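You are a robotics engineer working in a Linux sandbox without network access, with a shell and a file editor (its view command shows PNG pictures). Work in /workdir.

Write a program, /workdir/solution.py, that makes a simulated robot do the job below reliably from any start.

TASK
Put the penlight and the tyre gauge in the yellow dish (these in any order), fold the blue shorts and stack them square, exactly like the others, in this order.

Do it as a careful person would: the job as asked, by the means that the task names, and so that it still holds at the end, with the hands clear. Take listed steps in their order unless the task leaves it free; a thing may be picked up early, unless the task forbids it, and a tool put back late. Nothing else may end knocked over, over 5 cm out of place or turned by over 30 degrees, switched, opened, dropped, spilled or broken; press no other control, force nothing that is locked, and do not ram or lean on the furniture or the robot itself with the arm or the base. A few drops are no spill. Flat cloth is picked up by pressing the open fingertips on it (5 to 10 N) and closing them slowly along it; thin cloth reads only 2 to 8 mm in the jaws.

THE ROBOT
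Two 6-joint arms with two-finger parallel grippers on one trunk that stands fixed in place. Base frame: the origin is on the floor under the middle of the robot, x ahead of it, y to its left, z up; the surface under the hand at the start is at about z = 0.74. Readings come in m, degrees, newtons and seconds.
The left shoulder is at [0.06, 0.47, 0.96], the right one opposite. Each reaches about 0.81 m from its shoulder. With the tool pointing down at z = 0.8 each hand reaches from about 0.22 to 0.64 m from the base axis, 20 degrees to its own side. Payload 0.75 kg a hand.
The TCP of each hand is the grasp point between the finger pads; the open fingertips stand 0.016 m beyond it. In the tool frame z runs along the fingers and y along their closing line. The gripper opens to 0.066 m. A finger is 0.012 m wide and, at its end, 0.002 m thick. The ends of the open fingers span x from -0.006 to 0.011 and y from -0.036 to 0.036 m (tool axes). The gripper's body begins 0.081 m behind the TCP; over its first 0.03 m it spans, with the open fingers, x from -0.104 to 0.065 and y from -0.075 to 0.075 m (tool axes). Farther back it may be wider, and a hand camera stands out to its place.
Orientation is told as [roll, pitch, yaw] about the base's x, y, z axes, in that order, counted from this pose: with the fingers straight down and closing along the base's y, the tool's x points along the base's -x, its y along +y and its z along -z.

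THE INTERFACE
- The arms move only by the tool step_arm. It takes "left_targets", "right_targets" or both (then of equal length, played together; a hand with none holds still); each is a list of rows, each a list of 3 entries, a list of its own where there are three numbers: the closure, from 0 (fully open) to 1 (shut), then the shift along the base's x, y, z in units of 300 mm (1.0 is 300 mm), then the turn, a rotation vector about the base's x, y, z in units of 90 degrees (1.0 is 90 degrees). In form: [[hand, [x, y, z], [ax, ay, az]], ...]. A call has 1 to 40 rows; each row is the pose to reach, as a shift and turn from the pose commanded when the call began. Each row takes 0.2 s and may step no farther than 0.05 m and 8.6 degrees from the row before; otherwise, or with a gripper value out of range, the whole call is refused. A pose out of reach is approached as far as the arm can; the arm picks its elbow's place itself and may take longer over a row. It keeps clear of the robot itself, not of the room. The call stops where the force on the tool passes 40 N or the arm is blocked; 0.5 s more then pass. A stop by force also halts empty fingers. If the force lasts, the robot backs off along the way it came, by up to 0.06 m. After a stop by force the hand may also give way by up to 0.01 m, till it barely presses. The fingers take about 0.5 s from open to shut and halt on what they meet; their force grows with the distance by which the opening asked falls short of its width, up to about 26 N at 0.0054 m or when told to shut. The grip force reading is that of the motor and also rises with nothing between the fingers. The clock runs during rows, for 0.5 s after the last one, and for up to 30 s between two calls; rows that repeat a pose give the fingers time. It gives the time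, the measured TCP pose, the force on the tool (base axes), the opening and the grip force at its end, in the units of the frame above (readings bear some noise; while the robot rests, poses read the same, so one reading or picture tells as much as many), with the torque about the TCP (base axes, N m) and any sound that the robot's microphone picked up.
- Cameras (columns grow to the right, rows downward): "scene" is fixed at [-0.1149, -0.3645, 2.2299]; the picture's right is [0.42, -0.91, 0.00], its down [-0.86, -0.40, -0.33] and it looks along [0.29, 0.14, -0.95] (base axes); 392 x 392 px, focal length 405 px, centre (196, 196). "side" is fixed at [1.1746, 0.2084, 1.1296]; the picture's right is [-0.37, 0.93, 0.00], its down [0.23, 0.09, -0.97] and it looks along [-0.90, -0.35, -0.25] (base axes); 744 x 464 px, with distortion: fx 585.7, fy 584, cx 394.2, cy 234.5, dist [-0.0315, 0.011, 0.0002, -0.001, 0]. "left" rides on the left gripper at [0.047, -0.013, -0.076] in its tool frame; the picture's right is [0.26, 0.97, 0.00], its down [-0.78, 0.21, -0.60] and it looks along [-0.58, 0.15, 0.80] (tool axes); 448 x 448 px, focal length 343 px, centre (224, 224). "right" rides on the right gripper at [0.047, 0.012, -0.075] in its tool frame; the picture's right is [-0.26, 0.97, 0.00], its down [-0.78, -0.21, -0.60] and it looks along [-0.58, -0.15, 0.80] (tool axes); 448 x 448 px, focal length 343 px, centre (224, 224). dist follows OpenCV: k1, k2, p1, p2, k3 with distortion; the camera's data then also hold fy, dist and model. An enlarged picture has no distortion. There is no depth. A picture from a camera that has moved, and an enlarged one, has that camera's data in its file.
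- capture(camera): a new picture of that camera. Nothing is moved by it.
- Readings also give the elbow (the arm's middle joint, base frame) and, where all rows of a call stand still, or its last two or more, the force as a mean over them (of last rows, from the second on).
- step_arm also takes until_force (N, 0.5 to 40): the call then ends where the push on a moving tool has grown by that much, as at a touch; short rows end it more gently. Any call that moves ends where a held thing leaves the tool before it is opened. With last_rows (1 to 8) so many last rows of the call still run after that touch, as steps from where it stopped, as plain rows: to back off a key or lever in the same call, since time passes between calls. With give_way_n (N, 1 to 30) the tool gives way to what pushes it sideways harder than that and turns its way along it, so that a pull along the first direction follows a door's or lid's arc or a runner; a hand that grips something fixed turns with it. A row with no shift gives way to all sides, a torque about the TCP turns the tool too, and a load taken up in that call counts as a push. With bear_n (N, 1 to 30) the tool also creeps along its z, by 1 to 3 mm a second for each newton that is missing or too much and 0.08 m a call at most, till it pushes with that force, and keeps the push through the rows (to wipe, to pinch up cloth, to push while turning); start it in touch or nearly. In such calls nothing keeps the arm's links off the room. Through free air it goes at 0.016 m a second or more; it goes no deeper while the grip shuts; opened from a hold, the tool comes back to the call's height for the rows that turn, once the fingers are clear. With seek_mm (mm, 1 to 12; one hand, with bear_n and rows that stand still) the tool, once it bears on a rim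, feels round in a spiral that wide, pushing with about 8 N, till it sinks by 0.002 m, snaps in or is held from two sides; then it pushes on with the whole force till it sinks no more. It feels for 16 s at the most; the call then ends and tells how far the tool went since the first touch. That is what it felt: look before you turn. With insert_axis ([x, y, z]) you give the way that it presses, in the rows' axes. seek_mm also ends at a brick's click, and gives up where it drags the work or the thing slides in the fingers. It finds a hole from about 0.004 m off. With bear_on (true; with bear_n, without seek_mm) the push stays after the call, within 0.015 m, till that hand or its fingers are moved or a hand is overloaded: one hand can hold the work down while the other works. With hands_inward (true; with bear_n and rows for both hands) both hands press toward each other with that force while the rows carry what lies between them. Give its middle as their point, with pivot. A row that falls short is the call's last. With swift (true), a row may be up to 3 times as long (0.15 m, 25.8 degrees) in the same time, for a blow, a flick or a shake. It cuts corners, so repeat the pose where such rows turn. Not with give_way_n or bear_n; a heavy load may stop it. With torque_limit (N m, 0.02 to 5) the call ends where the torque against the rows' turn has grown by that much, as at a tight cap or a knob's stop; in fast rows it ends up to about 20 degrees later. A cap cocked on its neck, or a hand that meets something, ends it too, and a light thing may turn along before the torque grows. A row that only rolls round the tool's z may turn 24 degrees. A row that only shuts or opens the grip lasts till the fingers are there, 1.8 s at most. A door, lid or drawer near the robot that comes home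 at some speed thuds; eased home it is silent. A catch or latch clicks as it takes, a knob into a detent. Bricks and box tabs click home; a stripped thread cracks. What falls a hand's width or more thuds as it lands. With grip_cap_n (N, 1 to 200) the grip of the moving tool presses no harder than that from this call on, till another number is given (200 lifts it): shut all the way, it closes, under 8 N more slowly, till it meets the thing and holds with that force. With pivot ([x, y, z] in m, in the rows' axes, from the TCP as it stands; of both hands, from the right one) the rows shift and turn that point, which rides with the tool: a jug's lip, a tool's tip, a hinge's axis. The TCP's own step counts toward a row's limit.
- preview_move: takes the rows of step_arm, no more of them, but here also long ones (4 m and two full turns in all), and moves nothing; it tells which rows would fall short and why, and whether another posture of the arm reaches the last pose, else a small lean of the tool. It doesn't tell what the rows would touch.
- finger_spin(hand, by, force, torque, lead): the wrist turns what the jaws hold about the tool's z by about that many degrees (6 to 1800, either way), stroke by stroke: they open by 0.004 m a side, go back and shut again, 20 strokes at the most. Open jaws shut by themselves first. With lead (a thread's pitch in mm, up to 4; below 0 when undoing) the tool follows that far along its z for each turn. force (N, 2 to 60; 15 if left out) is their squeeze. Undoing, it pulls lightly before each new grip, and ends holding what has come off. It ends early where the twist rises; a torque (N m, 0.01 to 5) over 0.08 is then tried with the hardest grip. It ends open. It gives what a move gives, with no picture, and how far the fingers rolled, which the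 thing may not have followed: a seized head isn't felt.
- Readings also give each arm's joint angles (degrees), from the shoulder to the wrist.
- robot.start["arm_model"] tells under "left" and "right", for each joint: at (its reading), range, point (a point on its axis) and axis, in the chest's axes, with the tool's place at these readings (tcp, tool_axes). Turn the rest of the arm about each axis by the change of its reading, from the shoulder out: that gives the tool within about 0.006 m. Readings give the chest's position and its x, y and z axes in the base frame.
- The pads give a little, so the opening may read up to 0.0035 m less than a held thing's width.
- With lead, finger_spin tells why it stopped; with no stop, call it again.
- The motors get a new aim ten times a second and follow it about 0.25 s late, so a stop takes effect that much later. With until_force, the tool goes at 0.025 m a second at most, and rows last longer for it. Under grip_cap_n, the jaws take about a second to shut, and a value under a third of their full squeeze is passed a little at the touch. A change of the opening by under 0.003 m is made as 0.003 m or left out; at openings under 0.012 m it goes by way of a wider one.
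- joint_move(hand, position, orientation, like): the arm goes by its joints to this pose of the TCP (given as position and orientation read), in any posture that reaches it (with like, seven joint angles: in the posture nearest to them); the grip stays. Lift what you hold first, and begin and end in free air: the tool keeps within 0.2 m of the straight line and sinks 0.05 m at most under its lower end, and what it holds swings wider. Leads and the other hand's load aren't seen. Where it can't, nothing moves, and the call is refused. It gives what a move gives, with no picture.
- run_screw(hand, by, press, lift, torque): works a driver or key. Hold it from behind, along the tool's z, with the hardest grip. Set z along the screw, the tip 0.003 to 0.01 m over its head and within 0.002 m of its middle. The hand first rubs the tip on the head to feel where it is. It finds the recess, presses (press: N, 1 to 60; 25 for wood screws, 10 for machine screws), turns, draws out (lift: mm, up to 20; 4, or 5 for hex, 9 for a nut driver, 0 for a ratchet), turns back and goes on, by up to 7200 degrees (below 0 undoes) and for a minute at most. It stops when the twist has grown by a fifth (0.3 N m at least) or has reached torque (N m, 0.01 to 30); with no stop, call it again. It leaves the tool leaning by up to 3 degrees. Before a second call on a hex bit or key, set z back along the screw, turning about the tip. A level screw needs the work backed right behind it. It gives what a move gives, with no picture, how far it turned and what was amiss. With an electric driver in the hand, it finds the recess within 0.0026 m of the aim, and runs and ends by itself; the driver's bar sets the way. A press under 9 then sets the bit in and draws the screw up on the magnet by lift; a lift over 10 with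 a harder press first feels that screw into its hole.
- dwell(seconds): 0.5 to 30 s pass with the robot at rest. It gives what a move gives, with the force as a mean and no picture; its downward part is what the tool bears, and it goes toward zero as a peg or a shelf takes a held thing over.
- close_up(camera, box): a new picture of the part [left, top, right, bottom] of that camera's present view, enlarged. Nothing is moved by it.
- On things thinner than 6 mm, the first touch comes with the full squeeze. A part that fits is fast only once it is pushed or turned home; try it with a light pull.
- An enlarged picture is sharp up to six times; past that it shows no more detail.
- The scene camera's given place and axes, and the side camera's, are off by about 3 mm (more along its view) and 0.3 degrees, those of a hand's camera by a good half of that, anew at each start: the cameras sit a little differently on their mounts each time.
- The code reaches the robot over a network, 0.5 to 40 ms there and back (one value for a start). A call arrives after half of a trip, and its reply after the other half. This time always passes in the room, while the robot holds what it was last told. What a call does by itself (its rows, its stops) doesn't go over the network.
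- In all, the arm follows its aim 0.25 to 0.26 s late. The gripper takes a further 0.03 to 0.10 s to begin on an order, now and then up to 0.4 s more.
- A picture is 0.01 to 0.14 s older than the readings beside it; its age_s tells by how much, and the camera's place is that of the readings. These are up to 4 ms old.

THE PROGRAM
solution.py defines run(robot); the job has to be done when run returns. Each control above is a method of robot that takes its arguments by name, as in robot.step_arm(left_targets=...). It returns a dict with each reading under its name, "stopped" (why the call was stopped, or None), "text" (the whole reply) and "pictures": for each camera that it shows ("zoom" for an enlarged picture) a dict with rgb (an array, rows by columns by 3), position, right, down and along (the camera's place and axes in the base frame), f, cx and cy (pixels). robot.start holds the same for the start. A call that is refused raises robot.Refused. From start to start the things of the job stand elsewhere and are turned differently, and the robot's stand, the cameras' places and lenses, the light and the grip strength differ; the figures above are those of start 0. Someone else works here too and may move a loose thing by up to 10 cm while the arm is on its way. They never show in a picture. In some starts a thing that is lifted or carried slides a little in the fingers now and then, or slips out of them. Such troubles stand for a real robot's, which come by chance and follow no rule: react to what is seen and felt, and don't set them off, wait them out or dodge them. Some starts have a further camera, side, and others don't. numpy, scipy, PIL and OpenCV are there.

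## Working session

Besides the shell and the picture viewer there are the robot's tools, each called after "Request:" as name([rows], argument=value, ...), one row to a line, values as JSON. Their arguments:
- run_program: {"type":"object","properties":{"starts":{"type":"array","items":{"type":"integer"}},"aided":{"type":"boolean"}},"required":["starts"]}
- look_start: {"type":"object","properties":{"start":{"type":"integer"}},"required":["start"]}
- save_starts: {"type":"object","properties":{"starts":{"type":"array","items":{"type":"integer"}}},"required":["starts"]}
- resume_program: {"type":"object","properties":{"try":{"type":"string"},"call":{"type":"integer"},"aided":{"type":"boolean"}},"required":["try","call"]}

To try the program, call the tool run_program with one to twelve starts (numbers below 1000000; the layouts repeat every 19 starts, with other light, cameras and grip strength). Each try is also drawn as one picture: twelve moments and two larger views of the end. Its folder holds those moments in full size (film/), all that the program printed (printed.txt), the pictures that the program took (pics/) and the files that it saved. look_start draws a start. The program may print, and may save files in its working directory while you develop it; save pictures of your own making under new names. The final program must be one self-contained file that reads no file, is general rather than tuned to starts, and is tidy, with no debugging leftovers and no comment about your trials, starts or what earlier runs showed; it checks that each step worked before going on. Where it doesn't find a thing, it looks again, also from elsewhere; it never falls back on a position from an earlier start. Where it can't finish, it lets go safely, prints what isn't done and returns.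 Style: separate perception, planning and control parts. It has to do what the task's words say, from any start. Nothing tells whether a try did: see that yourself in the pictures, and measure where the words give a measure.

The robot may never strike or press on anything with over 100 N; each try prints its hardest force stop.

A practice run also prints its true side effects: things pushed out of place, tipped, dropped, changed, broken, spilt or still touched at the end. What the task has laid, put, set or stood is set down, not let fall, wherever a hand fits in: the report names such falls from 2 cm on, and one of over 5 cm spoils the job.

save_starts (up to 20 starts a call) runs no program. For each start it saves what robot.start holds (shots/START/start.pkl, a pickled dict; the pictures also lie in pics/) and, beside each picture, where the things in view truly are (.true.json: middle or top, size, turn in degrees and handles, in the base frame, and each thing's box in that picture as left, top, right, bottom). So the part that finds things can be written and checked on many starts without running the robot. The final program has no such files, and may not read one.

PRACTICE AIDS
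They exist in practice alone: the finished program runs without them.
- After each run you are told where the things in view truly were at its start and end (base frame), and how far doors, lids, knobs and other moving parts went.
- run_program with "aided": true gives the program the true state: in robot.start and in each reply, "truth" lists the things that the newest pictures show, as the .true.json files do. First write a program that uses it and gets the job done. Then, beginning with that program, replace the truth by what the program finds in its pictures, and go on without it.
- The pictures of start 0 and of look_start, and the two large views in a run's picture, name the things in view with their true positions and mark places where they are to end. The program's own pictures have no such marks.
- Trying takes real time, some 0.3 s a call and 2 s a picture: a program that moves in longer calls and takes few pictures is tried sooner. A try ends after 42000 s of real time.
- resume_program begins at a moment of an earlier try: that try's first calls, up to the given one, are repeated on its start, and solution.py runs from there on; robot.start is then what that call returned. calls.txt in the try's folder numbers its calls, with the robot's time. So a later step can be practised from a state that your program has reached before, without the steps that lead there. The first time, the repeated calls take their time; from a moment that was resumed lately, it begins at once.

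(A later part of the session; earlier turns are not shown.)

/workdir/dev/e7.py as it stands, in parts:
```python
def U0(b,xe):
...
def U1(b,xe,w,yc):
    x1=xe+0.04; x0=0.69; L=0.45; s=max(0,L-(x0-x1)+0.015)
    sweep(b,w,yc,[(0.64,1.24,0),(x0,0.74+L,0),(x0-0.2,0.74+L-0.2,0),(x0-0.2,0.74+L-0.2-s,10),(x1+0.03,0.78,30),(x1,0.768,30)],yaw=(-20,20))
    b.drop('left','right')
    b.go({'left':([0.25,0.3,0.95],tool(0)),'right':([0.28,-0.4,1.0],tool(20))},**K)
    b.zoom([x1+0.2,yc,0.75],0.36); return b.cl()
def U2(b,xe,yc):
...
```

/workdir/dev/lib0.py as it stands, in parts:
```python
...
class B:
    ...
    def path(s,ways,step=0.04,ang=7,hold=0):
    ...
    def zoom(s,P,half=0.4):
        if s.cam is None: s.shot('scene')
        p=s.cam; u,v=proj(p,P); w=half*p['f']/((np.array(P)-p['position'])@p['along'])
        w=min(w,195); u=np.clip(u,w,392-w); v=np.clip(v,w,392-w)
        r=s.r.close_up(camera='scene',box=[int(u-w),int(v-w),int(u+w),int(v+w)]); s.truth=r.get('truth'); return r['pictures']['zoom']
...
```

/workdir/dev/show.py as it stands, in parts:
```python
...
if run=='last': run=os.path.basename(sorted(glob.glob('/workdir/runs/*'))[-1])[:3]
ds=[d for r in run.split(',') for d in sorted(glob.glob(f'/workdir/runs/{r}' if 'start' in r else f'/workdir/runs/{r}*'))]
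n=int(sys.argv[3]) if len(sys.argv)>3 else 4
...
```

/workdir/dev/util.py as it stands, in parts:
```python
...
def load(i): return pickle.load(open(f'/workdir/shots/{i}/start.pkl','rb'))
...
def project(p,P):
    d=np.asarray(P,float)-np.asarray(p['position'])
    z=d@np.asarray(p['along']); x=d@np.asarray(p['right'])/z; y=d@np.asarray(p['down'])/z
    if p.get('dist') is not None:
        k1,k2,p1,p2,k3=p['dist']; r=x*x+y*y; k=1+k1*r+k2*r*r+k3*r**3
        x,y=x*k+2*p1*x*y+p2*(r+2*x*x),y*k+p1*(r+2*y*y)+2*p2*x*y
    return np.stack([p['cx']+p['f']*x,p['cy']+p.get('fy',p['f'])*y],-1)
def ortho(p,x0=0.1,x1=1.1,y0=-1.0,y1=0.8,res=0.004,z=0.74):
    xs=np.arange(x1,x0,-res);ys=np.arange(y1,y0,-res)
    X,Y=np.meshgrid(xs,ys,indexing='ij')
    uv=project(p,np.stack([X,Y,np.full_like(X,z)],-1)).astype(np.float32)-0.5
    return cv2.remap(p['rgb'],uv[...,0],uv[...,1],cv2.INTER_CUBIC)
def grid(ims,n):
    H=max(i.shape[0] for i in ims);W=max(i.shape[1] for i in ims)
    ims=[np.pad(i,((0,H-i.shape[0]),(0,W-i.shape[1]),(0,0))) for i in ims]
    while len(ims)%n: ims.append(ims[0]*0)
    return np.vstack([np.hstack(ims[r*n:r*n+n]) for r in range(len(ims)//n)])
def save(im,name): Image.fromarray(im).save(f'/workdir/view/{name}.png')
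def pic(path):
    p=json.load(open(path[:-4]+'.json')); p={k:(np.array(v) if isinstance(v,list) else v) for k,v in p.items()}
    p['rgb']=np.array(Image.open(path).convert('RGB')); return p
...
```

Request:
run_program(starts=[12,2,16,15,4,9,1,7], aided=true)

```text
start 12: the program ran to its end; ended at 94 s after 60 calls; force stops 0; side effects: none; picture: runs/010_start12/film.png
truly, at the start (base frame, m): penlight middle [0.296, 0.483, 0.751], turned 156.0 degrees; yellow dish inside top [0.32, -0.47, 0.744], turned -90.0 degrees; tyre gauge middle [0.33, 0.408, 0.749], turned -32.0 degrees; blue shorts middle [0.556, 0.4, 0.777], its own corners (two of the hem, then the upper outer ends) [[0.535, 0.359, 0.745], [0.663, 0.337, 0.745], [0.686, 0.439, 0.75], [0.548, 0.498, 0.746]], the middle of its top edge [0.634, 0.402, 0.745], 18% lying open; grey laundry tray middle [0.577, 0.402, 0.762], turned -14.0 degrees
truly, at the end (base frame, m): penlight middle [0.296, 0.483, 0.751], turned 156.0 degrees; yellow dish inside top [0.32, -0.47, 0.744], turned -90.0 degrees; tyre gauge middle [0.33, 0.408, 0.749], turned -32.0 degrees; blue shorts middle [0.472, -0.025, 0.758], its own corners (two of the hem, then the upper outer ends) [[0.504, -0.182, 0.751], [0.502, -0.061, 0.742], [0.491, 0.201, 0.748], [0.62, -0.067, 0.772]], the middle of its top edge [0.507, 0.088, 0.757], 32% lying open; yellow dish middle [0.32, -0.47, 0.752], turned -90.0 degrees; grey laundry tray middle [0.578, 0.402, 0.762], turned -14.0 degrees; folded blue shorts middle [0.597, -0.401, 0.764], turned -83.0 degrees; folded blue shorts middle [0.59, -0.399, 0.748], turned -86.0 degrees

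start 2: the program ran to its end; ended at 56 s after 34 calls; force stops 0; side effects: none; picture: runs/010_start2/film.png
truly, at the start (base frame, m): penlight middle [0.461, 0.478, 0.751], turned 80.0 degrees; yellow dish inside top [0.42, -0.37, 0.744], turned -90.0 degrees; tyre gauge middle [0.399, 0.481, 0.749], turned -108.0 degrees; blue shorts middle [0.644, 0.415, 0.777], its own corners (two of the hem, then the upper outer ends) [[0.632, 0.37, 0.745], [0.762, 0.375, 0.745], [0.764, 0.48, 0.75], [0.617, 0.51, 0.746]], the middle of its top edge [0.72, 0.434, 0.745], 18% lying open; grey laundry tray middle [0.665, 0.421, 0.762], turned -2.0 degrees
truly, at the end (base frame, m): penlight middle [0.461, 0.478, 0.751], turned 80.0 degrees; yellow dish inside top [0.42, -0.37, 0.744], turned -90.0 degrees; tyre gauge middle [0.399, 0.481, 0.749], turned -108.0 degrees; blue shorts middle [0.482, 0.0, 0.75], its own corners (two of the hem, then the upper outer ends) [[0.645, 0.179, 0.742], [0.656, -0.205, 0.742], [0.393, -0.159, 0.782], [0.376, 0.171, 0.745]], the middle of its top edge [0.419, -0.018, 0.746], 65% lying open; yellow dish middle [0.42, -0.37, 0.752], turned -90.0 degrees
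ERR StopIteration()

start 16: the program ran to its end; ended at 55 s after 25 calls; force stops 0; side effects: work shorts is still touched; picture: runs/010_start16/film.png
truly, at the start (base frame, m): penlight middle [0.319, 0.287, 0.751], turned 78.0 degrees; yellow dish inside top [0.32, -0.47, 0.744], turned -90.0 degrees; tyre gauge middle [0.319, 0.458, 0.749], turned 155.0 degrees; blue shorts middle [0.55, 0.32, 0.777], its own corners (two of the hem, then the upper outer ends) [[0.558, 0.274, 0.745], [0.674, 0.334, 0.745], [0.632, 0.429, 0.75], [0.486, 0.395, 0.746]], the middle of its top edge [0.611, 0.369, 0.745], 18% lying open; grey laundry tray middle [0.566, 0.334, 0.762], turned 23.0 degrees
truly, at the end (base frame, m): penlight middle [0.319, 0.287, 0.751], turned 78.0 degrees; yellow dish inside top [0.32, -0.47, 0.744], turned -90.0 degrees; tyre gauge middle [0.319, 0.458, 0.749], turned 155.0 degrees; blue shorts middle [0.359, 0.012, 0.801], its own corners (two of the hem, then the upper outer ends) [[0.332, -0.05, 0.749], [0.268, -0.047, 0.741], [0.493, 0.04, 0.751], [0.381, 0.169, 0.995]], the middle of its top edge [0.428, 0.129, 0.81], 26% lying open; yellow dish middle [0.32, -0.47, 0.752], turned -90.0 degrees; folded blue shorts middle [0.546, -0.534, 0.764], turned -78.0 degrees; folded blue shorts middle [0.541, -0.529, 0.748], turned -80.0 degrees; grey laundry tray middle [0.565, 0.337, 0.762], turned 23.0 degrees

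start 15: the program ran to its end; ended at 67 s after 43 calls; force stops 0; side effects: none; picture: runs/010_start15/film.png
truly, at the start (base frame, m): penlight middle [0.378, 0.395, 0.751], turned -77.0 degrees; yellow dish inside top [0.37, -0.42, 0.744], turned -90.0 degrees; tyre gauge middle [0.548, 0.2, 0.749], turned -18.0 degrees; blue shorts middle [0.593, 0.46, 0.777], its own corners (two of the hem, then the upper outer ends) [[0.583, 0.414, 0.745], [0.713, 0.424, 0.745], [0.711, 0.529, 0.75], [0.563, 0.553, 0.746]], the middle of its top edge [0.669, 0.481, 0.745], 18% lying open; grey laundry tray middle [0.614, 0.466, 0.762], turned 1.0 degrees
truly, at the end (base frame, m): penlight middle [0.378, 0.395, 0.751], turned -77.0 degrees; yellow dish inside top [0.37, -0.42, 0.744], turned -90.0 degrees; tyre gauge middle [0.548, 0.2, 0.749], turned -18.0 degrees; blue shorts middle [0.512, -0.007, 0.748], its own corners (two of the hem, then the upper outer ends) [[0.616, 0.194, 0.742], [0.699, -0.201, 0.741], [0.388, -0.175, 0.761], [0.384, 0.166, 0.762]], the middle of its top edge [0.427, -0.013, 0.746], 75% lying open; yellow dish middle [0.37, -0.42, 0.752], turned -90.0 degrees; folded blue shorts middle [0.632, -0.431, 0.764], turned -80.0 degrees; folded blue shorts middle [0.626, -0.426, 0.748], turned -82.0 degrees
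ERR StopIteration()

start 4: the program ran to its end; ended at 73 s after 48 calls; force stops 0; side effects: none; picture: runs/010_start4/film.png
truly, at the start (base frame, m): penlight middle [0.353, 0.516, 0.751], turned 118.0 degrees; yellow dish inside top [0.37, -0.42, 0.744], turned -90.0 degrees; tyre gauge middle [0.527, 0.224, 0.749], turned -26.0 degrees; blue shorts middle [0.59, 0.456, 0.777], its own corners (two of the hem, then the upper outer ends) [[0.587, 0.41, 0.745], [0.714, 0.441, 0.745], [0.694, 0.544, 0.75], [0.544, 0.543, 0.746]], the middle of its top edge [0.661, 0.489, 0.745], 18% lying open
truly, at the end (base frame, m): penlight middle [0.353, 0.516, 0.751], turned 118.0 degrees; yellow dish inside top [0.37, -0.42, 0.744], turned -90.0 degrees; tyre gauge middle [0.526, 0.225, 0.749], turned -27.0 degrees; blue shorts middle [0.501, -0.062, 0.758], its own corners (two of the hem, then the upper outer ends) [[0.512, -0.304, 0.749], [0.378, -0.059, 0.743], [0.463, 0.106, 0.78], [0.614, 0.01, 0.755]], the middle of its top edge [0.624, 0.072, 0.761], 40% lying open; yellow dish middle [0.37, -0.42, 0.752], turned -90.0 degrees; grey laundry tray middle [0.608, 0.469, 0.762], turned 10.0 degrees
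ERR StopIteration()

start 9: the program ran to its end; ended at 91 s after 61 calls; force stops 0; side effects: none; picture: runs/010_start9/film.png
truly, at the start (base frame, m): penlight middle [0.248, 0.442, 0.751], turned -69.0 degrees; yellow dish inside top [0.27, -0.42, 0.744], turned -90.0 degrees; tyre gauge middle [0.27, 0.209, 0.749], turned -80.0 degrees; blue shorts middle [0.475, 0.473, 0.777], its own corners (two of the hem, then the upper outer ends) [[0.458, 0.43, 0.745], [0.588, 0.419, 0.745], [0.603, 0.522, 0.75], [0.46, 0.57, 0.746]], the middle of its top edge [0.553, 0.482, 0.745], 18% lying open; grey laundry tray middle [0.497, 0.476, 0.762], turned -9.0 degrees
truly, at the end (base frame, m): penlight middle [0.248, 0.442, 0.751], turned -69.0 degrees; yellow dish inside top [0.27, -0.42, 0.744], turned -90.0 degrees; tyre gauge middle [0.268, 0.21, 0.749], turned -84.0 degrees; blue shorts middle [0.407, 0.031, 0.755], its own corners (two of the hem, then the upper outer ends) [[0.539, -0.214, 0.789], [0.344, -0.038, 0.742], [0.429, 0.252, 0.742], [0.435, 0.226, 0.777]], the middle of its top edge [0.285, 0.204, 0.775], 45% lying open; yellow dish middle [0.27, -0.42, 0.752], turned -90.0 degrees; grey laundry tray middle [0.498, 0.479, 0.762], turned -9.0 degrees; folded blue shorts middle [0.497, -0.328, 0.764], turned -109.0 degrees; folded blue shorts middle [0.5, -0.315, 0.748], turned -111.0 degrees

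start 1: the program ran to its end; ended at 61 s after 33 calls; force stops 0; side effects: work shorts is still touched; picture: runs/010_start1/film.png
truly, at the start (base frame, m): penlight middle [0.301, 0.319, 0.751], turned 115.0 degrees; yellow dish inside top [0.27, -0.32, 0.744], turned -90.0 degrees; tyre gauge middle [0.29, 0.574, 0.749], turned 156.0 degrees; blue shorts middle [0.513, 0.505, 0.777], its own corners (two of the hem, then the upper outer ends) [[0.5, 0.46, 0.745], [0.63, 0.462, 0.745], [0.635, 0.566, 0.75], [0.488, 0.6, 0.746]], the middle of its top edge [0.59, 0.521, 0.745], 18% lying open; grey laundry tray middle [0.534, 0.51, 0.762], turned -3.0 degrees; yellow dish middle [0.27, -0.32, 0.752], turned -90.0 degrees; folded blue shorts middle [0.534, -0.274, 0.764], turned -92.0 degrees; folded blue shorts middle [0.525, -0.272, 0.748], turned -95.0 degrees
truly, at the end (base frame, m): penlight middle [0.301, 0.319, 0.751], turned 115.0 degrees; yellow dish inside top [0.27, -0.32, 0.744], turned -90.0 degrees; tyre gauge middle [0.29, 0.574, 0.749], turned 156.0 degrees; blue shorts middle [0.317, 0.087, 0.81], its own corners (two of the hem, then the upper outer ends) [[0.475, 0.25, 0.742], [0.532, -0.088, 0.745], [0.184, 0.088, 0.802], [0.182, 0.092, 0.832]], the middle of its top edge [0.181, 0.083, 0.982], 48% lying open; yellow dish middle [0.27, -0.32, 0.752], turned -90.0 degrees; folded blue shorts middle [0.534, -0.274, 0.764], turned -92.0 degrees; folded blue shorts middle [0.525, -0.272, 0.748], turned -95.0 degrees
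ERR StopIteration()

start 7: the program ran to its end; ended at 51 s after 34 calls; force stops 0; side effects: none; picture: runs/010_start7/film.png
truly, at the start (base frame, m): penlight middle [0.384, 0.471, 0.751], turned -126.0 degrees; yellow dish inside top [0.37, -0.52, 0.744], turned -90.0 degrees; tyre gauge middle [0.381, 0.287, 0.749], turned 149.0 degrees; blue shorts middle [0.6, 0.296, 0.777], its own corners (two of the hem, then the upper outer ends) [[0.58, 0.254, 0.745], [0.709, 0.236, 0.745], [0.73, 0.338, 0.75], [0.59, 0.394, 0.746]], the middle of its top edge [0.678, 0.3, 0.745], 18% lying open; grey laundry tray middle [0.621, 0.298, 0.762], turned -12.0 degrees
truly, at the end (base frame, m): penlight middle [0.384, 0.471, 0.751], turned -126.0 degrees; yellow dish inside top [0.37, -0.52, 0.744], turned -90.0 degrees; tyre gauge middle [0.381, 0.287, 0.749], turned 149.0 degrees; blue shorts middle [0.501, -0.061, 0.749], its own corners (two of the hem, then the upper outer ends) [[0.701, 0.107, 0.741], [0.663, -0.269, 0.741], [0.36, -0.225, 0.76], [0.331, 0.099, 0.771]], the middle of its top edge [0.401, -0.064, 0.764], 74% lying open; yellow dish middle [0.37, -0.52, 0.752], turned -90.0 degrees; grey laundry tray middle [0.622, 0.299, 0.762], turned -12.0 degrees; folded blue shorts middle [0.584, -0.56, 0.764], turned -93.0 degrees; folded blue shorts middle [0.576, -0.557, 0.748], turned -95.0 degrees
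ERR StopIteration()
```

```bash
cd /workdir/dev; grep -H TRY ../runs/010*/log.txt | sed 's/..\/runs\/010_//; s/log.txt//'; cat > rows.py <<'E'
import sys,glob,os
from util import *
# rows.py RUN size [pat] [first:last] : one row per start
run=sys.argv[1]; S=int(sys.argv[2]); pat=sys.argv[3] if len(sys.argv)>3 else '*zoom'; sl=sys.argv[4] if len(sys.argv)>4 else ':'
rows=[]
for d in [d for r in run.split(',') for d in sorted(glob.glob(f'/workdir/runs/{r}' if 'start' in r else f'/workdir/runs/{r}*'))]:
    fs=eval('[f for f in sorted(glob.glob(d+f"/pics/{pat}.png")) if not os.path.basename(f).startswith("000")]['+sl+']'); r=[]
    for f in fs:
        i=np.array(Image.open(f).convert('RGB')); k=S/max(i.shape[:2]); i=cv2.resize(i,None,fx=k,fy=k,interpolation=cv2.INTER_AREA if k<1 else cv2.INTER_CUBIC)
        i=np.clip(i*(245/max(np.percentile(i,98),120)),0,255).astype(np.uint8)
        cv2.putText(i,os.path.basename(d).replace('start','')+' '+os.path.basename(f)[:3],(3,14),0,0.5,(255,0,0),1); r.append(i)
    if r: rows.append(r)
n=max(map(len,rows)); save(grid([i for r in rows for i in r+[r[0]*0]*(n-len(r))],n),'a')
E
python3 rows.py 010 240 '*zoom' -8:
```

```text
start1/:TRY 0 15 C-hand [ 0.038 -0.201 -0.246] cover 0.99
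start1/:TRY 1 60 C-hand [ 0.116 -0.054 -0.259] cover 0.28
start12/:TRY 0 15 C-hand [ 0.115 -0.062 -0.274] cover 0.27
start15/:TRY 0 15 C-hand [ 0.136 -0.119 -0.271] cover 0.21
start15/:TRY 1 60 C-hand [ 0.118 -0.13  -0.275] cover 0.24
start16/:TRY 0 15 C-hand [-0.004 -0.039 -0.278] cover 0.99
start16/:TRY 1 60 C-hand [-0.024 -0.028 -0.279] cover 0.7
start16/:TRY 2 -30 C-hand [ 0.146 -0.112 -0.273] cover 0.45
start16/:TRY 3 100 C-hand [-0.091 -0.039 -0.28 ] cover 0.82
start16/:TRY 4 15 C-hand [-0.039 -0.044 -0.279] cover 0.97
start16/:TRY 5 -70 C-hand [ 0.142 -0.125 -0.27 ] cover 0.51
start2/:TRY 0 15 C-hand [ 0.095 -0.101 -0.273] cover 0.23
start4/:TRY 0 15 C-hand [ 0.11  -0.055 -0.276] cover 0.27
start7/:TRY 0 15 C-hand [ 0.115 -0.086 -0.28 ] cover 0.22
start9/:TRY 0 15 C-hand [ 0.119 -0.09  -0.278] cover 0.33
```

View /workdir/view/a.png

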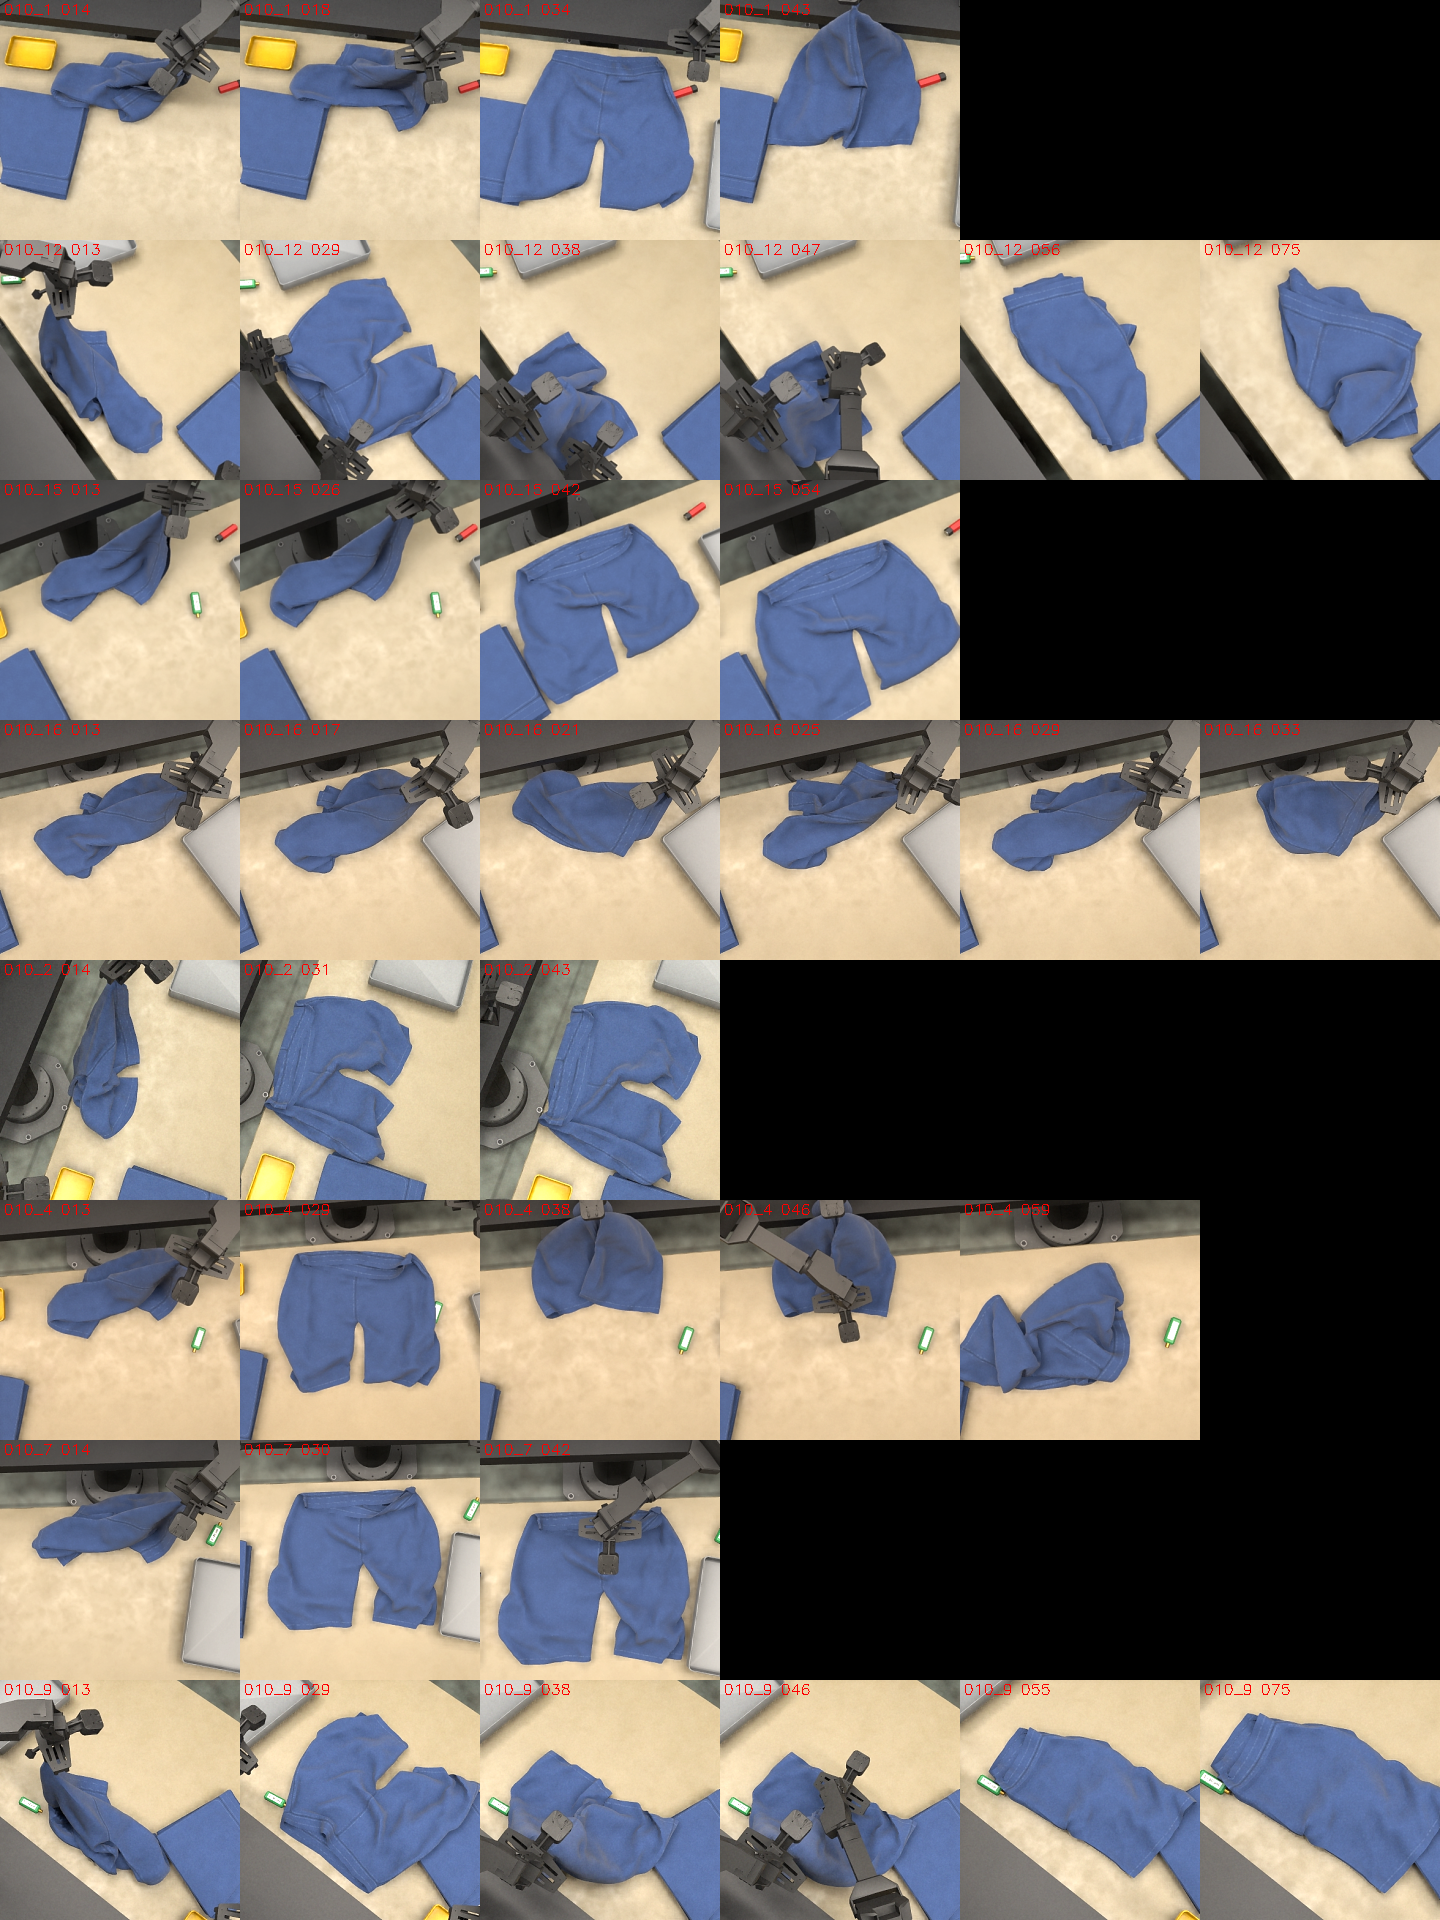

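```bash
cd /workdir/dev; for s in 15 7; do echo == $s; grep -vE "cloth|File|Trace|^    [a-zA-Z~^]" ../runs/010_start$s/log.txt | cut -c1-175 | tail -22; done; echo == 9;  grep -vE "File|Trace" ../runs/010_start9/log.txt | cut -c1-175 | tail -42
```

```text
== 15
    >> left hand out of reach, approached as far as the arm can: row 1 (row 1: the arm can't take that pose from this posture; short by 0
[57.5 rt486] go | l [0.249 0.317 0.935] e[ -1  17 -15] F[ 0 -1 -2] o0.0466 g0.0 | r [ 0.279 -0.398  0.992] e[-2  3 -8] F[ 2 -1 -2] o0.0462 g0.1
[59.8 rt488] go | l [0.448 0.014 0.851] e[0 0 0] F[-2  3  1] o0.0466 g0.0
    >> left hand out of reach, approached as far as the arm can: row 8 (row 8: joint 2 at its end (1 is at the shoulder); short by 0.01 m
[60.7 rt489] over | l [0.447 0.012 0.843] e[0 0 0] F[-2  2  1] o0.0466 g0.0
    >> left hand out of reach, approached as far as the arm can: row 1 (row 1: joint 2 at its end (1 is at the shoulder); short by 0.022 
[61.4 rt489] press | l [0.446 0.009 0.821] e[0 0 0] F[ 0  0 -1] o0.0466 g0.0
    >> left hand out of reach, approached as far as the arm can: row 1 (row 1: joint 2 at its end (1 is at the shoulder); short by 0.01 m
[62.1 rt490] deeper | l [0.443 0.01  0.786] e[0 0 0] F[ 4 -5 -1] o0.0466 g0.2
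    >> left hand out of reach, approached as far as the arm can: row 1 (row 1: joint 2 at its end (1 is at the shoulder); short by 0.011 
[62.9 rt490] deeper | l [0.443 0.009 0.786] e[0 0 0] F[-2  2  0] o0.0466 g0.1
    >> left hand out of reach, approached as far as the arm can: row 1 (row 1: joint 2 at its end (1 is at the shoulder); short by 0.031 
[63.6 rt490] deeper | l [0.444 0.007 0.778] e[0 0 0] F[ 4 -4  0] o0.0466 g0.0
    >> left hand out of reach, approached as far as the arm can: row 1 (row 1: joint 2 at its end (1 is at the shoulder); short by 0.02 m
[64.5 rt491] shut | l [0.445 0.006 0.782] e[ 1 -1  4] F[-3  4  0] o0.0 g23.4
[65.2 rt491] raise | l [0.444 0.007 0.775] e[0 0 0] F[ 4 -5  0] o0.0 g23.6
    >> left hand out of reach, approached as far as the arm can: row 1 (row 1: joint 2 at its end (1 is at the shoulder); short by 0.011 
[67.4 rt493] go | l [ 0.204 -0.02   1.017] e[ 4 -8 -3] F[-1  1 -2] o0.0 g23.7
         ~~~~^^^^^^^
                   ~~^^^^^^^^^
StopIteration

== 7
[42.4 rt405] go | l [0.25  0.295 0.951] e[ 0 -5  1] F[ 2 -2  0] o0.0462 g0.1 | r [ 0.28  -0.401  0.998] e[ 0 -1 -2] F[ 1  0 -2] o0.0466 g0.0
[44.9 rt407] go | l [ 0.402 -0.018  0.87 ] e[0 0 0] F[-2  4  0] o0.0462 g0.0
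    >> left hand out of reach, approached as far as the arm can: row 9 (row 9: the arm is stretched; short by 0.051 m and 0.0 degrees)
[45.6 rt407] over | l [ 0.402 -0.018  0.868] e[0 0 0] F[-2  2  1] o0.0462 g0.1
    >> left hand out of reach, approached as far as the arm can: row 1 (row 1: the arm is stretched; short by 0.041 m and 0.0 degrees)
[46.4 rt408] press | l [ 0.402 -0.019  0.867] e[0 0 0] F[ 0 -1  2] o0.0462 g0.0
    >> left hand out of reach, approached as far as the arm can: row 1 (row 1: the arm is stretched; short by 0.035 m and 0.0 degrees)
[47.1 rt408] deeper | l [ 0.401 -0.019  0.861] e[0 0 0] F[-1  2  1] o0.0462 g0.0
    >> left hand out of reach, approached as far as the arm can: row 1 (row 1: the arm is stretched; short by 0.033 m and 0.0 degrees)
[47.8 rt409] deeper | l [ 0.402 -0.022  0.847] e[0 0 0] F[0 1 0] o0.0462 g0.1
    >> left hand out of reach, approached as far as the arm can: row 1 (row 1: joint 2 at its end (1 is at the shoulder); short by 0.023 
[48.5 rt409] deeper | l [ 0.404 -0.025  0.84 ] e[0 0 0] F[0 1 1] o0.0462 g0.0
    >> left hand out of reach, approached as far as the arm can: row 1 (row 1: joint 2 at its end (1 is at the shoulder); short by 0.03 m
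[49.6 rt410] shut | l [ 0.404 -0.025  0.839] e[ 0  0 -1] F[-1  1  1] o0.0 g16.4
[50.3 rt410] raise | l [ 0.404 -0.026  0.837] e[0 0 0] F[0 0 1] o0.0 g16.2
    >> left hand out of reach, approached as far as the arm can: row 1 (row 1: joint 2 at its end (1 is at the shoulder); short by 0.015 
[51.0 rt411] go | l [ 0.396 -0.031  0.833] e[0 0 0] F[-1  0  1] o0.0 g16.2
    >> left hand out of reach, approached as far as the arm can: row 1 (row 1: joint 2 at its end (1 is at the shoulder); short by 0.017 
         ~~~~^^^^^^^
                   ~~^^^^^^^^^
StopIteration

== 9
    >> left hand out of reach, approached as far as the arm can: row 11 (row 11: the arm would meet the other arm; short by 0.035 m and 1
    >> right hand out of reach, approached as far as the arm can: row 11 (row 11: the arm would meet the other arm; short by 0.036 m and 
    >> stopped in row 11 (left hand): the arm was blocked (arm near the other arm); the commanded pose is now the measured one
[75.2 rt555] over | l [0.352 0.022 0.862] e[0 0 0] F[ 3 -6  0] o0.0464 g0.2 | r [ 0.527 -0.072  0.872] e[0 0 0] F[ 2  4 -1] o0.0464 g0.1
    >> left hand out of reach, approached as far as the arm can: row 3 (row 3: joint 2 at its end (1 is at the shoulder); short by 0.004 
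    >> stopped in row 3 (left hand): the arm was blocked (arm near the other arm); the commanded pose is now the measured one
[76.2 rt555] press | l [ 0.365 -0.01   0.836] e[0 0 0] F[-4  5  0] o0.0464 g0.1 | r [ 0.547 -0.046  0.834] e[0 0 0] F[-2 -4  0] o0.0464 g0.0
    >> left hand out of reach, approached as far as the arm can: row 2 (row 2: the arm would meet the other arm; short by 0.004 m and 0.0
[76.8 rt556] deeper | l [ 0.365 -0.01   0.836] e[0 0 0] F[-4  4 -1] o0.0464 g0.0 | r [ 0.547 -0.044  0.834] e[0 0 0] F[0 0 0] o0.0464 g0.0
    >> left hand out of reach, approached as far as the arm can: row 1 (row 1: the arm would meet the other arm; short by 0.027 m and 0.0
    >> right hand out of reach, approached as far as the arm can: row 1 (row 1: the arm would meet the other arm; short by 0.031 m and 0.
    >> stopped in row 1 (left hand): the arm was blocked (arm near the other arm); the commanded pose is now the measured one
[77.5 rt556] deeper | l [ 0.366 -0.011  0.837] e[0 0 0] F[-4  6  0] o0.0464 g0.1 | r [ 0.549 -0.044  0.831] e[0 0 0] F[-3 -4  1] o0.0464 g0.1
    >> left hand out of reach, approached as far as the arm can: row 1 (row 1: the arm would meet the other arm; short by 0.026 m and 0.0
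    >> right hand out of reach, approached as far as the arm can: row 1 (row 1: the arm would meet the other arm; short by 0.022 m and 0.
[78.2 rt557] deeper | l [ 0.366 -0.011  0.837] e[0 0 0] F[0 0 0] o0.0464 g0.2 | r [ 0.548 -0.044  0.83 ] e[0 0 0] F[-2 -1  0] o0.0464 g0.0
    >> left hand out of reach, approached as far as the arm can: row 1 (row 1: the arm would meet the other arm; short by 0.024 m and 0.0
    >> right hand out of reach, approached as far as the arm can: row 1 (row 1: the arm would meet the other arm; short by 0.025 m and 0.
    >> stopped in row 1 (left hand): the arm was blocked (arm near the other arm); the commanded pose is now the measured one
[79.3 rt557] shut | l [ 0.366 -0.011  0.837] e[0 0 0] F[-1  2  0] o0.0 g24.6 | r [ 0.549 -0.044  0.831] e[1 0 1] F[2 2 1] o0.0 g24.0
[80.0 rt558] raise | l [ 0.366 -0.012  0.838] e[0 0 0] F[-4  4 -1] o0.0 g23.5 | r [ 0.549 -0.045  0.831] e[0 0 0] F[1 1 0] o0.0 g24.0
    >> left hand out of reach, approached as far as the arm can: row 1 (row 1: the arm would meet the other arm; short by 0.009 m and 0.0
    >> right hand out of reach, approached as far as the arm can: row 1 (row 1: the arm would meet the other arm; short by 0.009 m and 0.
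    >> stopped in row 1 (left hand): the arm was blocked (arm near the other arm); the commanded pose is now the measured one
[80.8 rt558] go | l [ 0.367 -0.013  0.847] e[0 0 0] F[-3  5 -1] o0.0 g24.4 | r [ 0.548 -0.045  0.831] e[0 0 0] F[-2 -2 -1] o0.0 g24.2
    >> left hand out of reach, approached as far as the arm can: row 1 (row 1: the arm would meet the other arm; short by 0.033 m and 0.0
    >> right hand out of reach, approached as far as the arm can: row 1 (row 1: the arm would meet the other arm; short by 0.038 m and 0.
[81.5 rt559] go | l [ 0.37  -0.007  0.847] e[0 0 0] F[-2  3 -2] o0.0 g24.9 | r [ 0.55  -0.047  0.831] e[0 0 0] F[-2 -2 -1] o0.0 g23.9
    >> left hand out of reach, approached as far as the arm can: row 1 (row 1: the arm would meet the other arm; short by 0.006 m and 2.0
    >> right hand out of reach, approached as far as the arm can: row 1 (row 1: the arm would meet the other arm; short by 0.018 m and 7.
   span 0.184 pull -0.4
[82.3 rt559] taut | l [ 0.359 -0.003  0.846] e[ 4  1 -2] F[ 4 -7 -1] o0.0 g24.5 | r [ 0.562 -0.045  0.843] e[-2  5 14] F[-4 -4  0] o0.0 g23.9
   span 0.207 pull 4.7
[83.0 rt560] taut | l [ 0.344 -0.001  0.848] e[ 3  0 -1] F[ 4 -6  0] o0.0 g24.2 | r [ 0.577 -0.049  0.843] e[-2  4 14] F[-6 -5  0] o0.0 g23.8
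   cloth [[0.539, -0.214, 0.789], [0.344, -0.038, 0.742], [0.429, 0.252, 0.742], [0.435, 0.226, 0.777]] neck [0.285, 0.204, 0.775] open 0.45 top 0.8
[86.7 rt563] go | l [0.511 0.11  1.053] e[0 0 0] F[ 1 -2  1] o0.0 g24.1 | r [ 0.516 -0.113  1.057] e[0 0 0] F[-1 -2  0] o0.0 g23.5
    >> left hand out of reach, approached as far as the arm can: row 14 (row 14: the arm is stretched; short by 0.011 m and 3.0 degrees)
[88.1 rt564] drop | l [0.51  0.112 1.06 ] e[0 0 0] F[0 0 0] o0.0464 g0.1 | r [ 0.515 -0.114  1.067] e[0 0 0] F[-2 -1  0] o0.0464 g0.1
    >> left hand out of reach, approached as far as the arm can: row 3 (row 3: the arm is stretched; short by 0.03 m and 0.0 degrees)
    >> right hand out of reach, approached as far as the arm can: row 3 (row 3: the arm is stretched; short by 0.03 m and 0.0 degrees)
[91.4 rt565] go | l [0.252 0.399 0.958] e[ 2 -1  8] F[ 3 -1  0] o0.0464 g0.2 | r [ 0.282 -0.4    1.004] e[2 0 4] F[3 1 0] o0.0464 g0.1
   cloth [[0.539, -0.214, 0.789], [0.344, -0.038, 0.742], [0.429, 0.252, 0.742], [0.435, 0.226, 0.777]] neck [0.285, 0.204, 0.775] open 0.45 top 0.8
```

```bash
cd /workdir/dev
python3 - <<'E'
from util import *
np.set_printoptions(precision=3,suppress=True)
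s=load(1); m=s['arm_model']
for h in ('left','right'):
    print(h, {k:v for k,v in m[h].items() if k!='joints'} if isinstance(m[h],dict) else '')
    for j in (m[h]['joints'] if isinstance(m[h],dict) else m[h]): print('  ',j)
print([k for k in s])
for i in range(19): print(i,load(i)['chest position'],load(i)['left_elbow'],end=';')
E
grep -h "can't take" -B3 ../runs/010_start15/log.txt | cut -c1-200 | head -20; grep -h "out of reach" ../runs/010*/log.txt | sed 's/.*(row [0-9]*: //; s/;.*//' | sort | uniq -c
```

```text
left {'at': [-0.97, -16.72, 0.0, 109.67, 0.04, 87.43, -0.95], 'range': [[-175.0, 175.0], [-104.0, 70.0], [0.0, 0.0], [2.0, 178.0], [-175.0, 175.0], [-105.0, 126.0], [-175.0, 175.0]], 'point': [[0.06, 0.47, -0.0481], [0.06, 0.47, 0.0], [0.06, 0.47, 0.0], [0.0307, 0.4695, 0.3044], [0.2304, 0.4729, 0.2941], [0.3303, 0.4746, 0.289], [0.3296, 0.4745, 0.1843]], 'axis': [[0.0, 0.0, -1.0], [-0.0169, 0.9999, 0.0], [0.0, 0.0, 0.0], [-0.0169, 0.9999, 0.0], [-0.9985, -0.0169, 0.0515], [-0.0169, 0.9999, -0.0007], [0.0067, 0.0008, 1.0]], 'slides': [False, False, False, False, False, False, False], 'tcp': [0.329, 0.4744, 0.0893], 'tool_axes': [[-1.0, -0.0012, 0.0059], [-0.0012, 1.0, -0.0008], [-0.0059, -0.0008, -1.0]]}
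   cloth [[0.384, 0.203, 0.759], [0.398, -0.228, 0.776], [0.467, -0.162, 1.227], [0.471, 0.156, 1.208]] neck [0.514, -0.011, 1.142] open 0.23 top 1.238
[52.9 rt457] go | l [0.327 0.155 0.778] e[  2 -11  10] F[  1 -11   2] o0.0029 g30.5 | r [ 0.325 -0.158  0.78 ] e[ 0  9 12] F[ 0 11  2] o0.0029 g30.1
[55.6 rt475] drop | l [0.323 0.151 0.778] e[0 0 0] F[-1  0  0] o0.0466 g0.0 | r [ 0.324 -0.168  0.776] e[0 0 0] F[0 1 1] o0.0462 g0.0
    >> left hand out of reach, approached as far as the arm can: row 1 (row 1: the arm can't take that pose from this posture; short by 0
     18 joint 2 at its end (1 is at the shoulder)
      4 joint 6 at its end (1 is at the shoulder)
      2 the arm can't take that pose from this posture
     10 the arm is stretched
     15 the arm would meet the other arm
      6 the arm would meet the robot's bodyTraceback (most recent call last):
  File "<stdin>", line 6, in <module>
KeyError: 'joints'
```

```bash
cd /workdir/dev; python3 - <<'E'
from util import *
import glob
def og(p,x0,x1,y0,y1,z,res=0.0012):
    im=ortho(p,x0,x1,y0,y1,res,z); im=np.clip(im*(245/np.percentile(im,98)),0,255).astype(np.uint8)
    for x in np.arange(np.ceil(x0*20)/20,x1,0.05):
        r=int((x1-x)/res); cv2.line(im,(0,r),(8,r),(255,0,0)); cv2.putText(im,f'{x:.2f}',(10,r+4),0,0.35,(255,0,0))
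        for y in np.arange(np.ceil(y0*20)/20,y1,0.05): cv2.circle(im,(int((y1-y)/res),r),1,(255,0,0),-1)
    for y in np.arange(np.ceil(y0*20)/20,y1,0.05): cv2.putText(im,f'{y:.2f}',(int((y1-y)/res)-12,12),0,0.35,(255,0,0))
    return im
a=og(pic('/workdir/runs/010_start1/pics/034_zoom.png'),0.15,0.8,-0.28,0.42,0.745)
b=og(pic('/workdir/runs/009_start1/pics/028_zoom.png'),0.15,0.8,-0.35,0.35,0.745)
f=sorted(glob.glob('/workdir/runs/00[23]_start1/pics/*zoom.png')); print(f)
ims=[a,b]
for g in f:
    p=pic(g); u,v=project(p,[0.534,-0.274,0.772])
    if 100<u<290 and 100<v<290: ims.append(og(p,0.33,0.73,-0.5,-0.07,0.772,0.0008)); break
save(grid(ims,3),'a')
E
```

```text
['/workdir/runs/002_start1/pics/005_zoom.png', '/workdir/runs/002_start1/pics/006_zoom.png', '/workdir/runs/002_start1/pics/007_zoom.png']
```

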